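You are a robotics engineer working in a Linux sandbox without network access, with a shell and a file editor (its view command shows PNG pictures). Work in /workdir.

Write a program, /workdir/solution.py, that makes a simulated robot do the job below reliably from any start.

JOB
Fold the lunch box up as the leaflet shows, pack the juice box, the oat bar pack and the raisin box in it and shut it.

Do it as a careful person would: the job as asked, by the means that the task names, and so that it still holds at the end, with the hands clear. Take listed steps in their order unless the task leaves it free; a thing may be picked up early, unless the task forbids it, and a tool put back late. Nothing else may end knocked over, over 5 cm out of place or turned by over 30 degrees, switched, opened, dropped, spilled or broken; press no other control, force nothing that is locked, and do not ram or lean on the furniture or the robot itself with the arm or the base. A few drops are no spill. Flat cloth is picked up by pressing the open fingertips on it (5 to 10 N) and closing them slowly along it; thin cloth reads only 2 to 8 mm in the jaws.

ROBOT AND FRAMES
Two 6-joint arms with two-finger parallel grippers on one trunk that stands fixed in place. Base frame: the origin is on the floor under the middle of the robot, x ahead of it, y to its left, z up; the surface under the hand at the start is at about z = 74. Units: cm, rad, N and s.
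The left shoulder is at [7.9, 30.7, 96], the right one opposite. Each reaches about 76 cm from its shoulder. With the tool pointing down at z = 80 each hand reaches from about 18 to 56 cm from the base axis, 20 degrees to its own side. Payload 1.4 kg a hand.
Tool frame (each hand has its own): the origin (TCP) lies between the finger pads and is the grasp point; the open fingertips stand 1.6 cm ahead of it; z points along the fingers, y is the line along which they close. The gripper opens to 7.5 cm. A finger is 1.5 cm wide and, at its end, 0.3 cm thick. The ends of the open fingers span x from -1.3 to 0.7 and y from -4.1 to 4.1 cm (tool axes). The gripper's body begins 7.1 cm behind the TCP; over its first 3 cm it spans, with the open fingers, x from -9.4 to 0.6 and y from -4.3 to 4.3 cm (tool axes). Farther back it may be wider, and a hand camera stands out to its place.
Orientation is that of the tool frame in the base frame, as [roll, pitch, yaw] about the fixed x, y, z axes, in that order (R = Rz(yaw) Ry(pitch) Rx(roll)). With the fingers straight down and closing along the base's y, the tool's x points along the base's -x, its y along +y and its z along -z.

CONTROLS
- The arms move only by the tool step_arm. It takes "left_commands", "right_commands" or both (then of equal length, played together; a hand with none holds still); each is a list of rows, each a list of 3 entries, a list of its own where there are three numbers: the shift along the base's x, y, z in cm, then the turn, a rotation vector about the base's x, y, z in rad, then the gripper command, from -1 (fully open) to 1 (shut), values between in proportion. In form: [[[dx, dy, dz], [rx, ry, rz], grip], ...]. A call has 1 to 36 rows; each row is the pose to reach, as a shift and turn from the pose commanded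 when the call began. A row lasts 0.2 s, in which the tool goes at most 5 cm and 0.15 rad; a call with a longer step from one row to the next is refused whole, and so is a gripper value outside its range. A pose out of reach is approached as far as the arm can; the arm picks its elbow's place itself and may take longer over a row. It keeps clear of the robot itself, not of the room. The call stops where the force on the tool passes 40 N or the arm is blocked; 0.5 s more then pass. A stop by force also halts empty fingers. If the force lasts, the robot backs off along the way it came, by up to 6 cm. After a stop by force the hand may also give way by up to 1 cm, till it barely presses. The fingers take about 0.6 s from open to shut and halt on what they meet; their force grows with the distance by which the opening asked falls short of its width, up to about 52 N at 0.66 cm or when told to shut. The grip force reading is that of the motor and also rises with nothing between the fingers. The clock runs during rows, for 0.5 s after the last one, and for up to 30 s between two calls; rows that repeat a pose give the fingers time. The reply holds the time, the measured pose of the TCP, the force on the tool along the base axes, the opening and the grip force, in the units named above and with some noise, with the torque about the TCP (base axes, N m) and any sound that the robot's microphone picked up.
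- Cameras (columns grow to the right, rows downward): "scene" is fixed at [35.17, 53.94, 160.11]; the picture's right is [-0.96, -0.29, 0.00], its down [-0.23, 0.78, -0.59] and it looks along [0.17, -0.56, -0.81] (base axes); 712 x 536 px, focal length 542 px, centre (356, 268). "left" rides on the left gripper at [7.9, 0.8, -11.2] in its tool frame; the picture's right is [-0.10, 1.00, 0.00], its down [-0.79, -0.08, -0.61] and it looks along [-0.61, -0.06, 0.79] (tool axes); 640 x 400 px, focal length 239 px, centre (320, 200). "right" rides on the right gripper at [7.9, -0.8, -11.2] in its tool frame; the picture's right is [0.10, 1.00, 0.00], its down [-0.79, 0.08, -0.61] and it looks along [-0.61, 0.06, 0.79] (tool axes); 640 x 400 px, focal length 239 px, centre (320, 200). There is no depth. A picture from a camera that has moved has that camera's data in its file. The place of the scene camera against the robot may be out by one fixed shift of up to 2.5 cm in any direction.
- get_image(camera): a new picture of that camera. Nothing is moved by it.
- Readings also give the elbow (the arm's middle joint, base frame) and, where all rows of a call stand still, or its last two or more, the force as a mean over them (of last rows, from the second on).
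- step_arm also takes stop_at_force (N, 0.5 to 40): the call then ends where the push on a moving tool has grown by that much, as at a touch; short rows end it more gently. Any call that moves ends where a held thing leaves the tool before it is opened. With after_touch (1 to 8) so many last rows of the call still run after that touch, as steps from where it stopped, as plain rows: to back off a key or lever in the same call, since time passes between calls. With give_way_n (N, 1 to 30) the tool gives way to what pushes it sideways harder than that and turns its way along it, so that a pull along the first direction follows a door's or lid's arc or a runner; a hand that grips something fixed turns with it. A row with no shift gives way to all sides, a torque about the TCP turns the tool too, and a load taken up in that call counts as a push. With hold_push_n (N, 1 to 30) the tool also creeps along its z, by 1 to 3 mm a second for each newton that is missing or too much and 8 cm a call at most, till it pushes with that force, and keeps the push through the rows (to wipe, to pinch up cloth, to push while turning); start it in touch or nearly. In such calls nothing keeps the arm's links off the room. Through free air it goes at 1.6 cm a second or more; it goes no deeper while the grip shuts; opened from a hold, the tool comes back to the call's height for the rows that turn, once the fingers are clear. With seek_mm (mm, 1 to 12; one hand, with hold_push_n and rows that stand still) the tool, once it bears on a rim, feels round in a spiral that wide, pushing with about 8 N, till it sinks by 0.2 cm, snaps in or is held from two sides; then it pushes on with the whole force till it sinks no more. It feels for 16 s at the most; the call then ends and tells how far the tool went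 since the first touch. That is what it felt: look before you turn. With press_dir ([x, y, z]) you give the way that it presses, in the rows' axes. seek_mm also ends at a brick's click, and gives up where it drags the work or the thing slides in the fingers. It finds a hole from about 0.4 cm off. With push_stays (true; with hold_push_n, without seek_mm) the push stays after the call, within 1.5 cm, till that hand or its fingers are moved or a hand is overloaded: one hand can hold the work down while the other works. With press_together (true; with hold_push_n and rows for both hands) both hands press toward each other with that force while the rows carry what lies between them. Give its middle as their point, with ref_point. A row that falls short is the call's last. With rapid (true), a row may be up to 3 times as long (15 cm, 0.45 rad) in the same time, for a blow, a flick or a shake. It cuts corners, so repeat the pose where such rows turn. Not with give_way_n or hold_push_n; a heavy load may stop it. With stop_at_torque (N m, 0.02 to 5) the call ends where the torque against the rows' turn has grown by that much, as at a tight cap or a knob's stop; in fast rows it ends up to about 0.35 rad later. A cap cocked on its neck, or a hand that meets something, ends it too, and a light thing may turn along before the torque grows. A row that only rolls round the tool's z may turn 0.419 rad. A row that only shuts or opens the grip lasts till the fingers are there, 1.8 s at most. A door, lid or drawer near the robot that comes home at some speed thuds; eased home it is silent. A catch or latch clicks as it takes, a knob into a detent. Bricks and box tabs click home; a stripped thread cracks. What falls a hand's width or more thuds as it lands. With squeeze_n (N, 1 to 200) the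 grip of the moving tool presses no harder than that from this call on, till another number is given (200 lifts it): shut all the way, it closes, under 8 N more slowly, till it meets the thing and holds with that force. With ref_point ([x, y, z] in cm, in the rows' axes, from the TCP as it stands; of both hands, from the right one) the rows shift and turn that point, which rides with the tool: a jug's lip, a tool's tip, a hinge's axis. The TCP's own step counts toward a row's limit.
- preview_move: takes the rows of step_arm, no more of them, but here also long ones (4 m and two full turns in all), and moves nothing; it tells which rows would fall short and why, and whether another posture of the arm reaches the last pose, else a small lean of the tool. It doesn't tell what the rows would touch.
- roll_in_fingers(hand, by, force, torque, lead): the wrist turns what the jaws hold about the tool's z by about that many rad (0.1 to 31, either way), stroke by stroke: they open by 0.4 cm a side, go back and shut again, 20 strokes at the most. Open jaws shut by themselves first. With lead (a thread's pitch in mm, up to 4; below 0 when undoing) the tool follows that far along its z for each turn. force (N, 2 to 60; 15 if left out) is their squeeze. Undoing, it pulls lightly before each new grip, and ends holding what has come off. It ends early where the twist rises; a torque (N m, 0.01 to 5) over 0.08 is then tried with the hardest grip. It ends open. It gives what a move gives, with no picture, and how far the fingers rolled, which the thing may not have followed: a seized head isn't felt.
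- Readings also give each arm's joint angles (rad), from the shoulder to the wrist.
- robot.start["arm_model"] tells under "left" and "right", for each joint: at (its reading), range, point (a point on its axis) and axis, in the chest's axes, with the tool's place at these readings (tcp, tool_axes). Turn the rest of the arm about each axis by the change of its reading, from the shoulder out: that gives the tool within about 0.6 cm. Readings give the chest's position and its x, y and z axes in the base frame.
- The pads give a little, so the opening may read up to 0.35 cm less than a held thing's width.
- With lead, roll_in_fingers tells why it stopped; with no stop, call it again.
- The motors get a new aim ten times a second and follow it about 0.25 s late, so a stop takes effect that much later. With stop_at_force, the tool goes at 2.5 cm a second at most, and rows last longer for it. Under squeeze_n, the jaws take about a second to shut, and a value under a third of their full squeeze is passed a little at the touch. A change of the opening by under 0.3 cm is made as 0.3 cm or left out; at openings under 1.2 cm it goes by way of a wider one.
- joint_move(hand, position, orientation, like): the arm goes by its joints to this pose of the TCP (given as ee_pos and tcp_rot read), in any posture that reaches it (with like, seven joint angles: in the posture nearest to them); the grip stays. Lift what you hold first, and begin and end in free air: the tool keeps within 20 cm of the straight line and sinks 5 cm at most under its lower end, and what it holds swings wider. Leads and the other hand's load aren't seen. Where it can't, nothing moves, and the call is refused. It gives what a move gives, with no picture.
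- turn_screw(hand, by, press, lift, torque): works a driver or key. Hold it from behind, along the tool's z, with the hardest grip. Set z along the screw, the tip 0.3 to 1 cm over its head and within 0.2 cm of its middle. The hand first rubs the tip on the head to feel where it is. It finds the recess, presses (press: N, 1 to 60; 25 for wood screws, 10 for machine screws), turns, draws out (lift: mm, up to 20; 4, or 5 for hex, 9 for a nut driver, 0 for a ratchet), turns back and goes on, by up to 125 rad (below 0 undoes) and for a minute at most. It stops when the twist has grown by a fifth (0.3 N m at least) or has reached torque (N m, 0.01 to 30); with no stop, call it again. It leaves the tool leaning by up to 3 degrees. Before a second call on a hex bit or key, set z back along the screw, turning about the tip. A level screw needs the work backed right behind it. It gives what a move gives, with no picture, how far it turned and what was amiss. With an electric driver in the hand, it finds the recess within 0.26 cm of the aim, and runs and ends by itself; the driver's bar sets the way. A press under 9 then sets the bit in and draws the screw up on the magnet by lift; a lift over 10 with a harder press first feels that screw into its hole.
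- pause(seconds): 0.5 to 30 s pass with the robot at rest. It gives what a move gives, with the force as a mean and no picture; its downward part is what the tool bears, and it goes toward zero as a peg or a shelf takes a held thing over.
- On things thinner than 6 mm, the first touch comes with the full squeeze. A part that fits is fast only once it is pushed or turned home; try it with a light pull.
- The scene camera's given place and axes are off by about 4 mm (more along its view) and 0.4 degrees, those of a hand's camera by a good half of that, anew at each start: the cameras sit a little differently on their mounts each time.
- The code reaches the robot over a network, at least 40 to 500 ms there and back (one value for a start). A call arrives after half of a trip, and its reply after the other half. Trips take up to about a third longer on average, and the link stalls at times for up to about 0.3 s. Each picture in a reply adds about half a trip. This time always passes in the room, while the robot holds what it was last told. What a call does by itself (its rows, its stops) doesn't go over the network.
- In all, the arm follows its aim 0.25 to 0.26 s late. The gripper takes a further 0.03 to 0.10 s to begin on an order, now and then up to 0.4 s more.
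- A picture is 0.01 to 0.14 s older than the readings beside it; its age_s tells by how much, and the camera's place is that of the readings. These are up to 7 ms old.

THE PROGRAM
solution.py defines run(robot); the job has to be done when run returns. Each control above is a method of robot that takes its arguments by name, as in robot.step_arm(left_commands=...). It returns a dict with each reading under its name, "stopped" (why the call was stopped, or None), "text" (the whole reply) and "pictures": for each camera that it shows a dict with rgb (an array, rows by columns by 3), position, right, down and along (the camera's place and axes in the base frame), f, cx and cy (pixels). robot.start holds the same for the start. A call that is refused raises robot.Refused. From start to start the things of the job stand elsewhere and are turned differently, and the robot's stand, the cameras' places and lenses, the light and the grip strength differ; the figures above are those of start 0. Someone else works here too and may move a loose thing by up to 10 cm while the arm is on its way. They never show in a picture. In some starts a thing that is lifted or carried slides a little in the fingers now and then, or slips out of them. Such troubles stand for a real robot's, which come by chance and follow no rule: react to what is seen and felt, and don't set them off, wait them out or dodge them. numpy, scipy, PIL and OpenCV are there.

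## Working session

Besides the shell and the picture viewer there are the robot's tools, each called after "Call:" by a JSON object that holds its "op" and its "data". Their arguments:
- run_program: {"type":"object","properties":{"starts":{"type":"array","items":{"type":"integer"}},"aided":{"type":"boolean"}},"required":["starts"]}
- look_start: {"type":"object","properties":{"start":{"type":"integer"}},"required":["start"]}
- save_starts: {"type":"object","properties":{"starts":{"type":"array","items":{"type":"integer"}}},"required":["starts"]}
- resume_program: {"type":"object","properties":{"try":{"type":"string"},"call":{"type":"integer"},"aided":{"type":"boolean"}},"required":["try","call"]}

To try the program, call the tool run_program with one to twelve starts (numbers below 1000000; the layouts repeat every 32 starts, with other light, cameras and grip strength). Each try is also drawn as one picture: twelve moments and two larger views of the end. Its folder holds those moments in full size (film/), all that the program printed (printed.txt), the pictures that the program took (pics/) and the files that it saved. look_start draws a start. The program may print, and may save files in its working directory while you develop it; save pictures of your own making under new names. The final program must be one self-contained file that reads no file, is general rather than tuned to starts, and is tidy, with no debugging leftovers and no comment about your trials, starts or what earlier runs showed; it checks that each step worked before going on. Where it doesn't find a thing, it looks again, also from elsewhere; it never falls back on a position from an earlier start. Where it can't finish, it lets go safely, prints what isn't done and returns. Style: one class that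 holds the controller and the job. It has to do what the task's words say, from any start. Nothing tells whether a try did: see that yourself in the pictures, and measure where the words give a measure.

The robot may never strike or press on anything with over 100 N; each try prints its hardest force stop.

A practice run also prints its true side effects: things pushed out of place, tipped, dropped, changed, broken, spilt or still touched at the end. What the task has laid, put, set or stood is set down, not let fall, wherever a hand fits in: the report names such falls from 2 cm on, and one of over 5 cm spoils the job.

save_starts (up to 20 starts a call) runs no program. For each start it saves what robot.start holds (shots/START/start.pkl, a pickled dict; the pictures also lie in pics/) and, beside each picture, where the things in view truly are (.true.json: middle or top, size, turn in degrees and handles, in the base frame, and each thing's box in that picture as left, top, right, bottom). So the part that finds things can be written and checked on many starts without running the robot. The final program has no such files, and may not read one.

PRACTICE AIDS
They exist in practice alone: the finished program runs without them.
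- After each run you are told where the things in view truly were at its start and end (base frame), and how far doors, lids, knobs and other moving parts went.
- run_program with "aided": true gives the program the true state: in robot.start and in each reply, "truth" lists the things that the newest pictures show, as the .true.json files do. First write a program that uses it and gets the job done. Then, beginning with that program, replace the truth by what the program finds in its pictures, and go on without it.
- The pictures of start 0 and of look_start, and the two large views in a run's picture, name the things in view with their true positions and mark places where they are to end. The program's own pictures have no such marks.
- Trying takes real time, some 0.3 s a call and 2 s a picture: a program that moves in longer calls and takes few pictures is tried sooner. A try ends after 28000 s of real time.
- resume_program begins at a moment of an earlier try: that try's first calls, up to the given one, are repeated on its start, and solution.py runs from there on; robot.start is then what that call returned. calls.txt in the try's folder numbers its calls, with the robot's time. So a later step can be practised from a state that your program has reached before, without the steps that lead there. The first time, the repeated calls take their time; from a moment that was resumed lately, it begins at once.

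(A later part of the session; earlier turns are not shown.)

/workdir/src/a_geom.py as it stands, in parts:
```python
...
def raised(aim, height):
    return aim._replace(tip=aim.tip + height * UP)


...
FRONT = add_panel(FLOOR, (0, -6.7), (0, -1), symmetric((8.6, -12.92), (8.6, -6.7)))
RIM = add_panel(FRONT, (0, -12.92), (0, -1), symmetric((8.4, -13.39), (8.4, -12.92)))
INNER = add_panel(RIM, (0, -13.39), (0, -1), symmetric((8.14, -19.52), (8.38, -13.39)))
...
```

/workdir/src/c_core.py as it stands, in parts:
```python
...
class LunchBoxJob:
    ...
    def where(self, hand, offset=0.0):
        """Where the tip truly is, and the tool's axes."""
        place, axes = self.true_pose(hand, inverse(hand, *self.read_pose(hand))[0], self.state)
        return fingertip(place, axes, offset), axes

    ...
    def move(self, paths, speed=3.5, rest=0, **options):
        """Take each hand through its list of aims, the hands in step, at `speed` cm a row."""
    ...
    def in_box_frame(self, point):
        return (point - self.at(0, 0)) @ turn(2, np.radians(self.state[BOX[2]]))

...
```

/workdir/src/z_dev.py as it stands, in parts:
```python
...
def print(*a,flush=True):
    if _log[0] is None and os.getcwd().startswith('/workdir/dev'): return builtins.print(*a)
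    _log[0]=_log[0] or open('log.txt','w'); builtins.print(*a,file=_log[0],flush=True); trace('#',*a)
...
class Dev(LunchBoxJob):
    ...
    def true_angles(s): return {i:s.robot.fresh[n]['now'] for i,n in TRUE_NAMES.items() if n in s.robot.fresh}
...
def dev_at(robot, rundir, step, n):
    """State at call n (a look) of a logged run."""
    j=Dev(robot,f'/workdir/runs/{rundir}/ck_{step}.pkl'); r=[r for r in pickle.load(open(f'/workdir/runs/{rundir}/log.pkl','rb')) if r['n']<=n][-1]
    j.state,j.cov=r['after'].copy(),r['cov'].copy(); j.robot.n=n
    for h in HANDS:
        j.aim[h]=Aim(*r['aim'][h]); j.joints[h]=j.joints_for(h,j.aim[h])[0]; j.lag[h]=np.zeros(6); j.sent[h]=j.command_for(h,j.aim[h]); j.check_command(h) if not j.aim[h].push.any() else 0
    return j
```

```bash
cd /workdir; cat runs/092_start28/log.txt
```

```text
(3, 4, 4, 0, 0.25) [ 0.2 -0.1] -0.0/-0.0/0.0 [ 0.  -0.5] 2.3/1.1/0.9 [-0.3 -0.8] 4.4/4.2/4.0 rest 0.1/0.4/0.5
(3, 5, 7, 0, 0.25) [ 0.2 -0.1] 0.1/0.4/0.5 [ 0.2 -0.6] 2.0/1.5/1.3 [-0.1 -0.9] 1.3/7.2/7.1 rest 0.1/0.3/0.4
(3, 7, 7, 0, 0.25) [ 0.3 -0.1] 0.1/0.3/0.4 [ 0.1 -0.5] 2.0/1.6/1.5 [-0.2 -0.9] 2.0/6.0/5.9 rest 0.1/0.3/0.4
(3, 9, 9, 0, 0.25) [ 0.3 -0.1] 0.1/0.3/0.4 [ 0.2 -0.8] 2.1/0.8/0.6 [-0.  -0.9] -0.0/8.7/8.8 rest 0.0/0.2/0.3
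(1.5, 11, 11, 0, 0.25) [ 0.4 -0.1] -0.0/0.2/0.3 [ 0.3 -0.8] 2.3/0.5/0.3 [-0.1 -1.2] -0.0/6.5/6.7 rest 0.1/0.3/0.5
(3, 5, 7, 0, 0.6) [-0.2 -0.1] 0.1/0.3/0.4 [ 0.2 -0.7] 2.1/0.9/0.8 [-0.1 -0.9] 1.4/6.9/6.8 rest 0.1/0.3/0.4
(3, 3, 5, 0, 0.25) [-0.2 -0.1] 0.1/0.3/0.4 [ 0.1 -0.6] 2.2/1.4/1.2 [-0.2 -0.8] 4.1/4.6/4.4 rest 0.1/0.3/0.5
(3, 5, 7, 0.4, 0.25) [ 0.2 -0.5] -0.0/0.3/0.5 [ 0.2 -0.6] 2.0/3.4/3.2 [-0.  -0.8] 0.9/9.9/9.8 rest 0.1/0.1/0.2
(3, 5, 7, -0.4, 0.25) [-0.4  0.3] 0.1/0.1/0.2 [ 0.1 -0.7] 0.7/0.1/0.2 [-0.3 -1. ] 2.1/3.5/3.4 rest 0.1/0.6/0.7
(5, 6, 8, 0, 0.25) [ 0.2 -0.1] 0.1/0.6/0.7 [ 0.2 -0.6] 1.7/2.0/1.8 [-0.1 -0.9] -0.0/8.9/8.9 rest 0.1/0.2/0.4
(3, 7, 7, 0, 0.1) [ 0.3 -0.1] 0.1/0.2/0.4 [ 0.2 -0.6] 2.0/1.2/1.0 [-0.1 -0.9] 0.2/7.9/7.9 rest 0.1/0.3/0.4
```

```bash
cd /workdir; grep -n "stroke\|^#" runs/091_start28/trace.txt | sed -n '/front wall/,$p' | head -70 | cut -c1-170
cat > dev/h2.py <<'E'
def run(robot):
    j=dev_at(robot,'091_start28',8,211); h='right'; L=6.13
    def truth():
        j.robot.get_image(camera='right'); t=j.true_angles(); return '%.1f/%.1f/%.1f'%tuple(t.get(i,np.nan) for i in (FRONT,RIM,INNER))
    def err(): return (j.in_box_frame(j.where(h,j.aim[h].offset)[0])-j.in_box_frame(j.aim[h].tip))[1:]
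    aim=partial(j.edge_aim,h,INNER,0,(0,0,0))
    for down,arc in ((1.5,((0,11),(12,11),(26,11),(36,11))),(3,((0,5),(12,5.5),(26,6),(38,6),(50,6),(62,5),(75,4)))):
        j.move({h:[raised(aim(L+1),1)]})
        j.move({h:[aim(L+1,0,0,down),aim(L-.3,0,0,down),aim(L-.3,0,arc[0][1],down)]},speed=.6); print(down,arc[0],err(),truth())
        j.move({h:[aim(L-.3,*arc[0])]},speed=.25); print('  up',err(),truth())
        for step in arc[1:]:
            j.move({h:[aim(L-.3,*step)]},speed=.25); print('  ',step,err(),truth())
        j.move({h:[aim(L-.3,arc[-1][0]),raised(aim(L+1.5,20),1)]},speed=1.5)
        print('rest',truth())
E
./mk h2
```

```text
210:# == 8 the front wall call 194 t 630 real 1140 cpu 92
213:#  look 196 l 84/91 box [ 38.1  15.7 -13.5] (38.4 15.7 -13.0 t0) 
224:#  look 202 l 167/180 box [38.2  6.8 -2.4] (38.5 6.9 -3.0 t0) 
225:#  look 203 r 184/235 box [38.   6.6 -2.6] (38.5 6.9 -3.0 t0) 
228:#  look 206 l 203/231 box [38.   6.6 -2.6] (38.5 6.9 -3.0 t0) 
233:#  look 211 r 109/167 box [38.   6.6 -2.6] (38.5 6.9 -3.0 t0) 
234:212 679 stroke r 8 aim [  0.  -20.5   0.9] push [0. 0. 0.] err [-0.  0.  0.] F [0.5, -0.2, -0.3] w 7.5
235:213 682 stroke r 14 aim [ -0.  -19.2  -0.1] push [ 0.5 11.  -1.5] err [-0.2  0.4 -0.1] F [-3.1, -11.8, 1.5] w 7.5
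236:214 688 stroke r 24 aim [  0.  -17.    4.5] push [ 0.3  6.8 -8.7] err [ 0.8  3.2 -1.2] F [0.6, 0.0, -0.3] w 7.5
237:215 690 stroke r 6 aim [  0.  -20.6   3.5] push [0. 0. 0.] err [-0.  -0.  -0.1] F [2.0, 0.9, -0.7] w 7.5
238:216 693 stroke r 9 aim [  0.  -20.5   0.9] push [0. 0. 0.] err [-0.1 -0.  -0.1] F [-4.0, -2.0, 0.7] w 7.5
239:217 696 stroke r 12 aim [ -0.  -19.2  -0.1] push [ 0.4  8.  -1.5] err [-0.1  0.4 -0.1] F [-3.2, -8.4, 0.5] w 7.5
240:218 701 stroke r 22 aim [  0.  -14.9   5.5] push [ 0.   1.1 -2.6] err [ 0.2  0.5 -0.6] F [-1.0, -1.0, -1.0] w 7.5
241:219 704 stroke r 6 aim [  0.  -20.6   3.5] push [0. 0. 0.] err [ 0.  -0.1 -0.1] F [-0.1, 0.8, -0.6] w 7.5
243:#  decide 221 True [38.   6.4 -2.5] (38.5 6.9 -3.0) F=-0(0.8) R=-0(-1.0) I=-0(-0.6)
244:222 712 stroke r 9 aim [  0.  -20.5   0.9] push [0. 0. 0.] err [ 0.  -0.1  0. ] F [-0.8, -0.5, 1.3] w 7.5
245:223 716 stroke r 14 aim [ -0.  -19.2  -0.1] push [ 0.5 12.  -1.5] err [-0.1  0.6 -0.1] F [0.3, -11.5, 1.7] w 7.5
246:224 722 stroke r 24 aim [ -0.  -17.    4.5] push [ 0.3  7.4 -9.5] err [ 1.1  4.  -1.4] F [-3.9, -2.7, 0.1] w 7.5
247:225 724 stroke r 6 aim [ -0.  -20.6   3.5] push [0. 0. 0.] err [ 0.1 -0.1 -0.1] F [4.4, 2.7, -1.4] w 7.5
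248:226 727 stroke r 9 aim [  0.  -20.5   0.9] push [0. 0. 0.] err [ 0.1 -0.1  0. ] F [0.3, 1.0, 0.8] w 7.5
249:227 730 stroke r 12 aim [ -0.  -19.2  -0.1] push [ 0.4  9.  -1.5] err [ 0.   0.5 -0.1] F [-1.3, -9.0, 0.7] w 7.5
250:228 735 stroke r 22 aim [  0.  -14.9   5.5] push [ 0.1  1.4 -3.6] err [ 0.3  0.7 -0.8] F [-1.4, -1.1, 0.3] w 7.5
251:229 737 stroke r 6 aim [ -0.  -20.6   3.5] push [0. 0. 0.] err [-0.1 -0.1 -0.1] F [4.9, 2.5, -1.2] w 7.5
253:#  decide 231 True [37.9  6.3 -2.5] (38.5 6.9 -3.0) F=0(0.5) R=0(-0.7) I=0(-0.3)
254:232 746 stroke r 9 aim [ -0.  -20.5   0.9] push [0. 0. 0.] err [ 0. -0.  0.] F [1.8, 0.1, -0.5] w 7.5
255:233 749 stroke r 13 aim [ -0.  -19.2  -0.1] push [ 0.4 10.  -1.5] err [ 0.   0.6 -0.1] F [-2.3, -10.4, -0.5] w 7.5
256:234 755 stroke r 24 aim [  0.  -17.    4.5] push [ 0.3  6.2 -7.9] err [ 0.8  3.3 -1.3] F [0.4, -0.9, 0.6] w 7.5
257:235 757 stroke r 6 aim [  0.  -20.6   3.5] push [0. 0. 0.] err [-0.  -0.1 -0.1] F [2.7, 1.1, -0.4] w 7.5
258:236 759 stroke r 9 aim [ -0.  -20.5   0.9] push [0. 0. 0.] err [-0.1 -0.2 -0.1] F [1.0, 0.5, -0.4] w 7.5
259:237 762 stroke r 11 aim [ -0.  -19.2  -0.1] push [ 0.3  7.  -1.5] err [-0.2  0.5 -0.1] F [-0.7, -5.9, 0.6] w 7.5
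260:238 768 stroke r 22 aim [ -0.  -14.9   5.5] push [ 0.   0.8 -1.6] err [ 0.1  0.4 -0.4] F [-0.2, -2.2, -0.2] w 7.5
261:239 770 stroke r 6 aim [  0.  -20.6   3.5] push [0. 0. 0.] err [-0.2 -0.1 -0.2] F [1.7, 1.0, -0.8] w 7.5
263:#  decide 241 True [37.8  6.2 -1.8] (38.5 6.9 -3.0) F=-1(0.6) R=0(-0.9) I=10(-0.3)
264:242 778 stroke r 9 aim [ -0.  -20.5   0.9] push [0. 0. 0.] err [-0.1  0.  -0.1] F [-0.9, -0.2, 0.6] w 7.5
265:243 781 stroke r 14 aim [ -0.  -19.2  -0.1] push [ 0.4 11.5 -1.5] err [-0.1  0.8 -0.1] F [-4.4, -12.7, 0.8] w 7.5
266:244 787 stroke r 24 aim [  0.  -17.    4.5] push [ 0.2  7.1 -9.1] err [ 0.8  3.4 -1.3] F [0.5, -0.6, 0.3] w 7.5
267:245 789 stroke r 6 aim [  0.  -20.6   3.5] push [0. 0. 0.] err [-0.1 -0.1 -0. ] F [-1.4, 0.2, -0.3] w 7.5
268:246 792 stroke r 9 aim [ -0.  -20.5   0.9] push [0. 0. 0.] err [-0.1 -0.1 -0.1] F [0.1, 0.5, 0.1] w 7.5
269:247 795 stroke r 12 aim [ -0.  -19.2  -0.1] push [ 0.3  8.5 -1.5] err [-0.1  0.7 -0.1] F [-2.2, -8.0, -1.3] w 7.5
270:248 800 stroke r 22 aim [ -0.  -14.9   5.5] push [ 0.   1.2 -3.1] err [ 0.2  0.6 -0.7] F [-1.7, -0.8, 0.9] w 7.5
271:249 802 stroke r 6 aim [  0.  -20.6   3.5] push [0. 0. 0.] err [-0.  -0.  -0.1] F [2.6, 1.8, -0.9] w 7.5
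273:#  decide 251 True [37.9  6.3 -2.1] (38.5 6.9 -3.0) F=1(0.6) R=0(-1.0) I=0(0.2)
274:252 811 stroke r 9 aim [  0.  -20.5   0.9] push [0. 0. 0.] err [0.  0.  0.1] F [-1.9, -0.6, -0.1] w 7.5
275:253 815 stroke r 13 aim [ -0.  -19.2  -0.1] push [ 0.3  9.  -1.5] err [-0.1  0.6 -0.1] F [2.7, -5.8, 1.2] w 7.5
276:254 820 stroke r 24 aim [  0.  -17.    4.5] push [ 0.2  5.5 -7.1] err [-0.1 -0.5 -0.8] F [-4.5, -6.7, 2.2] w 7.5
277:255 822 stroke r 5 aim [  0.  -20.6   3.5] push [0. 0. 0.] err [ 0.  -0.3 -0.1] F [2.0, 1.3, -0.1] w 7.5
278:256 825 stroke r 9 aim [  0.  -20.5   0.9] push [0. 0. 0.] err [ 0.1 -0.2 -0. ] F [1.4, 1.0, -0.2] w 7.5
279:257 828 stroke r 11 aim [ -0.  -19.2  -0.1] push [ 0.2  6.  -1.5] err [-0.   0.6 -0.2] F [-3.2, -5.4, 1.3] w 7.5
280:258 834 stroke r 22 aim [ -0.  -14.9   5.5] push [ 0.   0.6 -0.7] err [-0. -1. -0.] F [-0.7, -3.3, 1.2] w 7.5
281:259 836 stroke r 6 aim [  0.  -20.6   3.5] push [0. 0. 0.] err [ 0.  -0.2 -0.1] F [1.7, 1.5, -0.2] w 7.5
283:#  decide 261 True [37.9  6.2 -2. ] (38.5 6.9 -3.0) F=-0(0.1) R=1(4.5) I=17(9.8)
304:# Trouble with the front wall: the inner wall's tabs did not click
312:#  decide 290 True [38.2  5.2 -0.2] (38.6 5.5 0.0) F=52(51.3) R=24(58.4) I=85(47.9)
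314:#  look 292 l 216/246 box [38.2  5.2 -0.1] (38.6 5.5 0.0 t0) R=22(58) I=86(48)
363:#    ! 317 {'stopped': 'stopped in row 6 (right hand): the arm was blocked; the commanded pose is now the measured one'}
365:# Trouble with the front wall: stopped in row 6 (right hand): the arm was blocked; the commanded pose is now the measured one
373:#  decide 326 True [39.5  7.7  2.2] (39.9 8.0 2.0) F=43(42.8) R=20(22.6) I=75(70.6)
374:# Trouble with the front wall: the card cannot be slid from where it lies
381:#  decide 334 True [39.5  7.8  2.2] (39.9 8.0 2.0) F=43(42.8) R=17(22.6) I=78(70.6)
382:# Trouble with the front wall: the card cannot be slid from where it lies
389:#  decide 342 True [39.5  7.7  2.1] (39.9 8.0 2.0) F=44(42.8) R=17(22.6) I=78(70.6)
390:# Trouble with the front wall: the card cannot be slid from where it lies
393:# Not done: the front wall, the far wing, the near wing, the flap, the back wall, packing the juice box, packing the oat bar pack, packing the raisin box, shutting th
```

Call:
{"op": "resume_program", "data": {"try": "091_start28", "call": 211, "aided": true}}

```text
start 28: the program ran to its end; ended at 718 s after 32 calls; force stops 0; side effects: lunch box is still touched; picture: runs/093_start28/film.png
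truly, at the start (base frame, cm): lunch box middle [41.7, 1.2, 74.1], turned 22.0 degrees; juice box middle [38.1, -18.2, 75.6], turned 116.0 degrees; lunch box inside top [41.7, 1.3, 74.2], turned 22.0 degrees; oat bar pack middle [26.0, -17.0, 74.9], turned -35.0 degrees; raisin box middle [53.1, -23.9, 75.0], turned 116.0 degrees; lunch box left back ear middle [27.4, 5.5, 74.1], turned to -0.0 degrees (shut 90.0, open 0.0); lunch box left side middle [30.9, -3.2, 74.1], turned to 0.0 degrees (shut 90.0, open 0.0); lunch box left lid wing middle [24.5, 15.4, 74.1], turned to 0.0 degrees (shut 90.0, open 0.0); lunch box back wall middle [38.0, 10.3, 74.1], turned to 0.0 degrees (shut 90.0, open 0.0); lunch box left front ear middle [34.4, -11.9, 74.1], turned to -0.0 degrees (shut 90.0, open 0.0); lunch box lid middle [34.5, 19.0, 74.1], turned to -0.0 degrees (shut 90.0, open 0.0); lunch box front wall middle [45.4, -7.9, 74.1], turned to 0.0 degrees (shut 90.0, open 0.0); lunch box inner wall middle [47.9, -14.1, 74.1], turned to -0.0 degrees (shut 90.0, open 0.0); lunch box wall top middle [46.7, -11.0, 74.1], turned to -0.0 degrees (shut 90.0, open 0.0); lunch box right back ear middle [49.0, 14.3, 74.1], turned to 0.0 degrees (shut 90.0, open 0.0); lunch box lid flap middle [31.1, 27.4, 74.1], turned to -0.0 degrees (shut 90.0, open 0.0)
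truly, at the end (base frame, cm): lunch box middle [38.5, 6.9, 74.1], turned -3.0 degrees; juice box middle [37.9, -29.8, 75.5], turned 89.0 degrees; lunch box inside top [38.5, 7.1, 74.2], turned -3.0 degrees; oat bar pack middle [45.1, -29.6, 74.9], turned 90.0 degrees; raisin box middle [30.1, -29.7, 75.0], turned 89.0 degrees; lunch box inner wall middle [37.8, -9.5, 74.3], turned to 0.2 degrees (shut 90.0, open 0.0); lunch box wall top middle [37.9, -6.2, 74.1], turned to 2.3 degrees (shut 90.0, open 0.0); lunch box left back ear middle [33.1, 13.5, 77.2], turned to 93.6 degrees (shut 90.0, open 0.0); lunch box right back ear middle [44.6, 13.0, 77.3], turned to 92.0 degrees (shut 90.0, open 0.0); lunch box back wall middle [39.0, 16.8, 74.1], turned to 0.1 degrees (shut 90.0, open 0.0); lunch box front wall middle [38.1, -2.9, 74.1], turned to 0.1 degrees (shut 90.0, open 0.0); lunch box left side middle [29.9, 7.3, 77.2], turned to 89.1 degrees (shut 90.0, open 0.0); lunch box right side middle [47.3, 6.5, 77.2], turned to 87.4 degrees (shut 90.0, open 0.0); lunch box left front ear middle [32.5, 0.6, 77.2], turned to 87.8 degrees (shut 90.0, open 0.0); lunch box right front ear middle [44.0, 0.1, 77.3], turned to 88.7 degrees (shut 90.0, open 0.0); lunch box lid middle [39.4, 26.2, 74.1], turned to -0.1 degrees (shut 90.0, open 0.0)
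truly, parts that move: lunch box left back ear turns from 90 (shut) to 0 (open) degrees: -0 at the start, -0 to 93.6 on the way, 93.6 at the end; lunch box left side turns from 90 (shut) to 0 (open) degrees: 0 at the start, 0 to 89.1 on the way, 89.1 at the end; lunch box left lid wing turns from 90 (shut) to 0 (open) degrees: 0 at the start, 0 to 0 on the way, 0 at the end; lunch box back wall turns from 90 (shut) to 0 (open) degrees: 0 at the start, 0 to 0.1 on the way, 0.1 at the end; lunch box left front ear turns from 90 (shut) to 0 (open) degrees: -0 at the start, -0 to 87.9 on the way, 87.8 at the end; lunch box lid turns from 90 (shut) to 0 (open) degrees: -0 at the start, -0.1 to -0 on the way, -0.1 at the end; lunch box front wall turns from 90 (shut) to 0 (open) degrees: 0 at the start, 0 to 2.6 on the way, 0.1 at the end; lunch box inner wall turns from 90 (shut) to 0 (open) degrees: -0 at the start, -0.3 to 14.5 on the way, 0.2 at the end
```

```bash
cd /workdir; cat runs/093_start28/log.txt
```

```text
1.5 (0, 11) [ 0.4 -0.1] -0.0/-0.0/0.0
  up [ 0.4 -0.1] -0.0/-0.0/0.0
   (12, 11) [ 0.3 -0.8] 2.0/-0.0/0.0
   (26, 11) [ 0. -1.] -0.0/7.1/7.5
   (36, 11) [-0.4 -1.2] -0.0/10.2/10.7
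rest 0.4/-0.4/-0.3
3 (0, 5) [ 0.2 -0.1] 0.4/-0.4/-0.3
  up [ 0.2 -0.1] 0.4/-0.4/-0.3
   (12, 5.5) [ 0.1 -0.6] 2.2/1.1/0.9
   (26, 6) [-0.2 -0.9] 2.4/5.5/5.4
   (38, 6) [-0.6 -1.1] 2.6/9.4/9.3
   (50, 6) [-1.  -1.1] 1.8/14.6/14.5
   (62, 5) [ 0.9 -0.9] 0.1/2.3/0.2
   (75, 4) [ 0.5 -1.1] 0.1/2.3/0.2
rest 0.1/2.3/0.2
```

```bash
cd /workdir; for s in 28 19 30 6 9; do echo == $s; grep -n "insist\|seat_tabs\|click\|raise_front" runs/091_start$s/trace.txt | head -27 | tail -17 | cut -c1-150; done
```

```text
== 28
296:274 869 insist r 1 aim [-6.  -4.   3.3] push [-0.  -1.3 -1.3] err [ 0.1 -0.1  0.2] F [-1.0, -0.6, 1.7] w 3.41
297:275 870 insist r 1 aim [-6.  -4.9  2.7] push [-0.1 -0.5 -0.7] err [ 0.1 -0.   0.3] F [-1.0, 0.5, 3.5] w 2.22
298:276 874 seat_tabs r 10 aim [ 2.5 -6.5  8.2] push [0. 0. 0.] err [0.1 0.4 1.2] F [-0.9, -0.4, 5.8] w 1.74
299:277 877 seat_tabs r 10 aim [ 4.4 -6.5  5.2] push [  0.   0. -10.] err [0.  0.3 1.3] F [-2.9, -1.0, 14.5] w 1.74
300:278 879 seat_tabs r 6 aim [ 4.4 -6.5  5.2] push [  0.   0. -16.] err [0.  0.3 1.2] F [-4.4, 0.3, 19.8] w 1.74
301:279 881 seat_tabs r 6 aim [ 4.4 -6.5  5.2] push [  0.   0. -22.] err [-0.1  0.2  1. ] F [0.2, 1.3, 24.2] w 1.76
302:280 883 seat_tabs r 6 aim [ 4.4 -6.5  5.2] push [  0.   0. -26.] err [-0.2  0.2  0.8] F [0.1, 2.2, 29.1] w 1.76
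303:281 887 seat_tabs r 17 aim [ 4.4 -6.5 15.2] push [0. 0. 0.] err [ 0.4  0.2 -0.2] F [0.1, 0.2, -1.0] w 3.04
304:# Trouble with the front wall: the inner wall's tabs did not click
318:296 956 raise_front r 23 aim [ -6.  -14.7   3. ] push [0.  0.7 0. ] err [0.  0.2 0.1] F [-0.2, -1.1, 1.0] w 0.0
319:297 960 raise_front r 14 aim [-6.  -6.5  7.8] push [0.  1.5 0. ] err [0.1 0.3 0.3] F [-1.3, 0.1, 1.5] w 5.96
320:298 961 insist r 3 aim [-6.  -4.4  8.9] push [ 0.   0.5 -0.8] err [-0.1 -0.1 -0.4] F [-0.9, -0.8, -0.3] w 6.95
321:299 962 insist r 2 aim [-6.  -3.4  7.7] push [ 0.2  0.6 -1.4] err [-0.1 -0.2 -0.5] F [-3.3, -1.6, 1.4] w 6.95
322:300 963 insist r 2 aim [-6.  -2.9  6.5] push [ 0.2  0.2 -0.9] err [-0.1 -0.5 -0.3] F [-2.2, -2.9, 2.3] w 6.27
323:301 964 insist r 1 aim [-6.  -2.9  6.5] push [ 0.3  0.8 -0.5] err [-0.  -0.4 -0.3] F [-1.5, -2.1, 1.1] w 6.27
324:302 965 insist r 1 aim [-6.  -2.9  6.5] push [ 0.4  1.3 -0.2] err [-0.  -0.3 -0.2] F [1.1, -2.1, 0.4] w 6.27
327:305 974 insist r 2 aim [-6.  -2.9  5.2] push [-0.  -0.7 -1.9] err [0.3 0.5 1.1] F [-0.2, 0.7, 2.5] w 5.79
== 19
349:284 870 seat_tabs r 10 aim [ 4.4 -6.5  5.2] push [  0.   0. -10.] err [0.  0.2 0.9] F [0.9, 1.1, 13.0] w 1.44
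350:285 872 seat_tabs r 6 aim [ 4.4 -6.5  5.2] push [  0.   0. -16.] err [-0.   0.2  0.8] F [1.7, 1.8, 17.8] w 1.44
351:286 874 seat_tabs r 6 aim [ 4.4 -6.5  5.2] push [  0.   0. -22.] err [-0.2  0.2  0.6] F [2.3, 1.4, 23.4] w 1.44
352:287 876 seat_tabs r 6 aim [ 4.4 -6.5  5.2] push [  0.   0. -26.] err [-0.2  0.2  0.4] F [-1.7, -0.6, 27.5] w 1.44
353:288 880 seat_tabs r 17 aim [ 4.4 -6.5 15.2] push [0. 0. 0.] err [-0.  -0.1 -0.1] F [-0.8, 0.0, -0.8] w 3.0
354:# Trouble with the front wall: the inner wall's tabs did not click
368:303 946 raise_front r 23 aim [ -6.  -14.7   3. ] push [0.  0.7 0. ] err [-0.1  0.2  0.1] F [-1.7, -1.8, 2.4] w 0.0
369:304 950 raise_front r 14 aim [-6.  -6.5  7.8] push [0.  1.5 0. ] err [-0.1  0.3  0.4] F [-0.6, -1.4, 0.4] w 5.96
370:305 951 insist r 3 aim [-6.  -4.4  8.9] push [ 0.   0.5 -0.8] err [-0.1 -0.2 -0.3] F [0.1, -0.6, -1.9] w 6.96
371:306 952 insist r 2 aim [-6.  -3.4  7.7] push [ 0.2  0.7 -1.6] err [-0.2 -0.4 -0.5] F [-1.9, -1.9, 0.9] w 6.96
372:307 953 insist r 1 aim [-6.  -3.4  7.7] push [ 0.4  1.1 -1. ] err [-0.  -0.1 -0.3] F [-0.4, 0.1, -1.6] w 6.96
373:308 955 insist r 2 aim [-6.  -2.9  6.5] push [ 0.4  0.7 -0.6] err [-0.  -0.1 -0. ] F [-2.8, -3.1, 2.5] w 6.16
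376:311 963 insist r 2 aim [-6.  -2.9  5.2] push [-0.  -0.7 -1.9] err [-0.  -0.2  0.6] F [-2.5, -4.4, 5.8] w 5.48
377:312 964 insist r 1 aim [-6.  -2.9  5.2] push [ 0.  -0.5 -2.6] err [-0.  -0.2  0.6] F [0.2, -0.8, 5.9] w 5.48
378:313 966 insist r 1 aim [-6.  -2.9  5.2] push [ 0.  -0.3 -3.4] err [-0.  -0.2  0.6] F [-0.7, -2.2, 6.1] w 5.48
379:314 966 insist r 1 aim [-6.  -2.9  5.2] push [ 0.1 -0.1 -4.1] err [-0.  -0.2  0.6] F [0.6, -2.3, 6.8] w 5.48
380:315 968 insist r 1 aim [-6.  -3.3  4.2] push [ 0.1 -0.4 -4.5] err [0.1 0.  1.3] F [-4.0, -4.5, 12.6] w 4.68
== 30
355:290 854 raise_front r 18 aim [ -6.  -18.2   0.9] push [0.  0.7 0. ] err [-0.1  0.1 -0. ] F [-0.8, 0.3, 2.2] w 0.0
356:291 858 raise_front r 17 aim [-6.  -6.5  7.8] push [0.  1.5 0. ] err [-0.   0.4  0.2] F [-1.8, -1.8, -0.4] w 6.03
357:292 859 insist r 3 aim [-6.  -4.4  8.9] push [ 0.   0.5 -0.8] err [-0.1 -0.3 -0.6] F [-2.4, -3.3, 0.6] w 6.89
358:293 860 insist r 1 aim [-6.  -4.4  8.9] push [ 0.1  0.9 -0.2] err [-0.  -0.1 -0.4] F [-0.9, -2.0, -0.4] w 6.89
359:294 862 insist r 2 aim [-6.  -3.4  7.7] push [ 0.1  0.9 -0.8] err [-0.1 -0.2 -0.1] F [-1.4, -2.7, 1.5] w 6.89
360:295 863 insist r 2 aim [-6.  -2.9  6.5] push [ 0.2  0.5 -0.8] err [-0.   0.1  0.2] F [-1.4, -2.2, 2.4] w 6.2
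363:298 871 insist r 2 aim [-6.  -2.9  5.2] push [-0.  -0.7 -1.9] err [-0.  -0.  -0.1] F [-0.3, -1.0, 2.1] w 5.51
364:299 873 insist r 1 aim [-6.  -3.3  4.2] push [ 0.  -1.2 -1.5] err [-0.2 -0.3 -0.1] F [-1.3, 0.0, 1.9] w 4.51
365:300 874 insist r 1 aim [-6.  -4.   3.3] push [ 0.2 -1.3 -0.9] err [-0.1 -0.2  0. ] F [-0.7, 0.1, 1.6] w 3.42
366:301 876 insist r 1 aim [-6.  -4.9  2.7] push [ 0.4 -0.3 -0. ] err [ 0.2 -0.   0.1] F [-3.3, -2.4, 2.6] w 2.2
367:302 878 seat_tabs r 10 aim [ 2.5 -6.5  8.2] push [0. 0. 0.] err [0.  0.5 1.4] F [-0.9, -3.1, 6.6] w 1.65
368:303 881 seat_tabs r 10 aim [ 4.4 -6.5  5.2] push [  0.   0. -10.] err [-0.   0.3  1.2] F [-1.7, 0.6, 15.3] w 1.65
369:304 883 seat_tabs r 6 aim [ 4.4 -6.5  5.2] push [  0.   0. -16.] err [-0.1  0.4  1. ] F [-3.3, 0.5, 20.0] w 1.66
370:305 885 seat_tabs r 6 aim [ 4.4 -6.5  5.2] push [  0.   0. -22.] err [-0.2  0.4  0.9] F [-5.8, -0.4, 24.9] w 1.66
371:306 887 seat_tabs r 6 aim [ 4.4 -6.5  5.2] push [  0.   0. -26.] err [-0.3  0.3  0.4] F [-3.8, -0.8, 28.2] w 1.66
372:307 892 seat_tabs r 17 aim [ 4.4 -6.5 15.2] push [0. 0. 0.] err [ 0.1  0.  -0.2] F [-0.6, -0.5, -0.5] w 3.02
373:# Trouble with the front wall: the inner wall's tabs did not click
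== 6
241:224 680 raise_front r 17 aim [-6.  -6.5  7.8] push [0.1 1.5 0. ] err [0.1 0.2 0.4] F [-1.9, -2.7, 0.3] w 6.0
242:225 681 insist r 3 aim [-6.  -4.4  8.9] push [ 0.   0.5 -0.8] err [-0.1 -0.3 -0.5] F [-0.6, -3.5, -0.1] w 6.95
243:226 682 insist r 1 aim [-6.  -4.4  8.9] push [ 0.1  0.9 -0.3] err [-0.  -0.1 -0.3] F [1.5, -0.9, -0.5] w 6.95
244:227 683 insist r 2 aim [-6.  -3.4  7.7] push [ 0.1  1.  -1. ] err [-0.1 -0.4 -0.2] F [-1.6, -3.3, 1.7] w 6.95
245:228 684 insist r 2 aim [-6.  -2.9  6.5] push [ 0.2  0.8 -0.9] err [-0.   0.   0.3] F [-2.3, -2.8, 2.7] w 6.16
248:231 692 insist r 2 aim [-6.  -2.9  5.2] push [-0.  -0.7 -1.9] err [ 0.1 -0.2 -0. ] F [-3.2, -2.4, 3.5] w 5.47
249:232 694 insist r 1 aim [-6.  -3.3  4.2] push [-0.2 -1.  -1.6] err [-0.1 -0.2  0.1] F [-0.3, -0.1, 2.5] w 4.48
250:233 695 insist r 1 aim [-6.  -4.   3.3] push [-0.1 -1.2 -1.3] err [-0.1 -0.3  0. ] F [-0.1, -0.3, 0.9] w 3.38
251:234 696 insist r 1 aim [-6.  -4.9  2.7] push [ 0.1 -0.1 -0.4] err [-0.1 -0.2  0.3] F [-0.1, 0.5, 1.2] w 2.2
252:235 699 seat_tabs r 10 aim [ 2.5 -6.5  8.2] push [0. 0. 0.] err [-0.   0.3  1.1] F [-1.1, -1.6, 4.5] w 1.52
253:236 702 seat_tabs r 10 aim [ 4.4 -6.5  5.2] push [  0.   0. -10.] err [-0.   0.2  1. ] F [-1.2, -0.7, 15.0] w 1.52
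254:237 704 seat_tabs r 6 aim [ 4.4 -6.5  5.2] push [  0.   0. -16.] err [-0.1  0.1  0.9] F [-3.0, -0.5, 19.9] w 1.52
255:238 706 seat_tabs r 6 aim [ 4.4 -6.5  5.2] push [  0.   0. -22.] err [-0.3  0.1  0.7] F [-1.2, 0.4, 24.7] w 1.52
256:239 708 seat_tabs r 6 aim [ 4.4 -6.5  5.2] push [  0.   0. -26.] err [-0.3  0.1  0.4] F [-1.8, 0.5, 27.7] w 1.52
279:heard: click, click
280:#    ! 240 {'heard': 'click, click'}
281:240 712 seat_tabs r 17 aim [ 4.4 -6.5 15.2] push [0. 0. 0.] err [ 0.  -0.1 -0.1] F [-1.2, -1.3, 0.2] w 2.96
== 9
342:319 926 insist r 1 aim [-6.  -2.9  5.2] push [ 0.1 -0.9 -3.5] err [-0.  -0.   0.4] F [0.3, -0.7, 4.8] w 5.48
343:320 927 insist r 1 aim [-6.  -3.3  4.2] push [ 0.1 -1.4 -3.7] err [-0.1  0.2  1. ] F [-3.6, -2.8, 8.6] w 4.49
344:321 928 insist r 1 aim [-6.  -3.3  4.2] push [ 0.2 -1.6 -4.8] err [-0.1  0.1  0.8] F [-1.1, -1.3, 5.8] w 4.52
345:322 928 insist r 1 aim [-6.  -3.3  4.2] push [ 0.2 -1.7 -5.8] err [-0.  -0.   0.4] F [-2.2, -1.3, 8.7] w 4.52
346:323 929 insist r 1 aim [-6.  -4.   3.3] push [ 0.3 -2.  -5.9] err [0.1 0.1 0.7] F [-3.0, -1.2, 9.2] w 3.43
347:324 930 insist r 1 aim [-6.  -4.   3.3] push [ 0.2 -2.2 -6.8] err [0.  0.1 0.3] F [-1.7, 0.6, 7.1] w 3.43
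348:325 932 insist r 1 aim [-6.  -4.9  2.7] push [ 0.2 -1.6 -6.4] err [ 0.1 -0.5  0.2] F [-2.3, -0.4, 7.8] w 1.58
371:326 932 insist r 1 aim [-6.1 -6.7  2.3] push [0. 0. 0.] err [0. 0. 0.] F [1.0, 0.8, -0.8] w 2.05
372:327 934 insist r 3 aim [-6.  -4.9  2.7] push [ 0.3 -0.1 -6.4] err [-0.2 -1.  -0.9] F [0.2, -0.5, 2.3] w 2.05
373:328 935 insist r 1 aim [-6.  -4.9  2.7] push [ 0.5  1.2 -5.3] err [ 0.1 -0.6 -0.9] F [-3.8, -3.0, 2.0] w 2.05
374:329 938 seat_tabs r 10 aim [ 2.5 -6.5  8.2] push [0. 0. 0.] err [0.1 0.1 0.2] F [-0.6, 0.6, 1.3] w 0.89
375:330 941 seat_tabs r 10 aim [ 4.4 -6.5  5.2] push [  0.   0. -10.] err [0.6 0.3 1.7] F [-2.8, -0.3, 15.9] w 0.63
376:331 943 seat_tabs r 6 aim [ 4.4 -6.5  5.2] push [  0.   0. -16.] err [0.5 0.3 1.4] F [-3.0, 1.1, 19.5] w 0.66
399:heard: click, click
400:#    ! 332 {'heard': 'click, click'}
401:332 945 seat_tabs r 6 aim [ 4.4 -6.5  5.2] push [  0.   0. -22.] err [0.3 0.3 1. ] F [-1.5, 1.3, 24.5] w 0.66
402:333 949 seat_tabs r 16 aim [ 4.4 -6.5 15.2] push [0. 0. 0.] err [ 0.2 -0.3 -0.5] F [0.4, 0.3, -0.1] w 3.0
```

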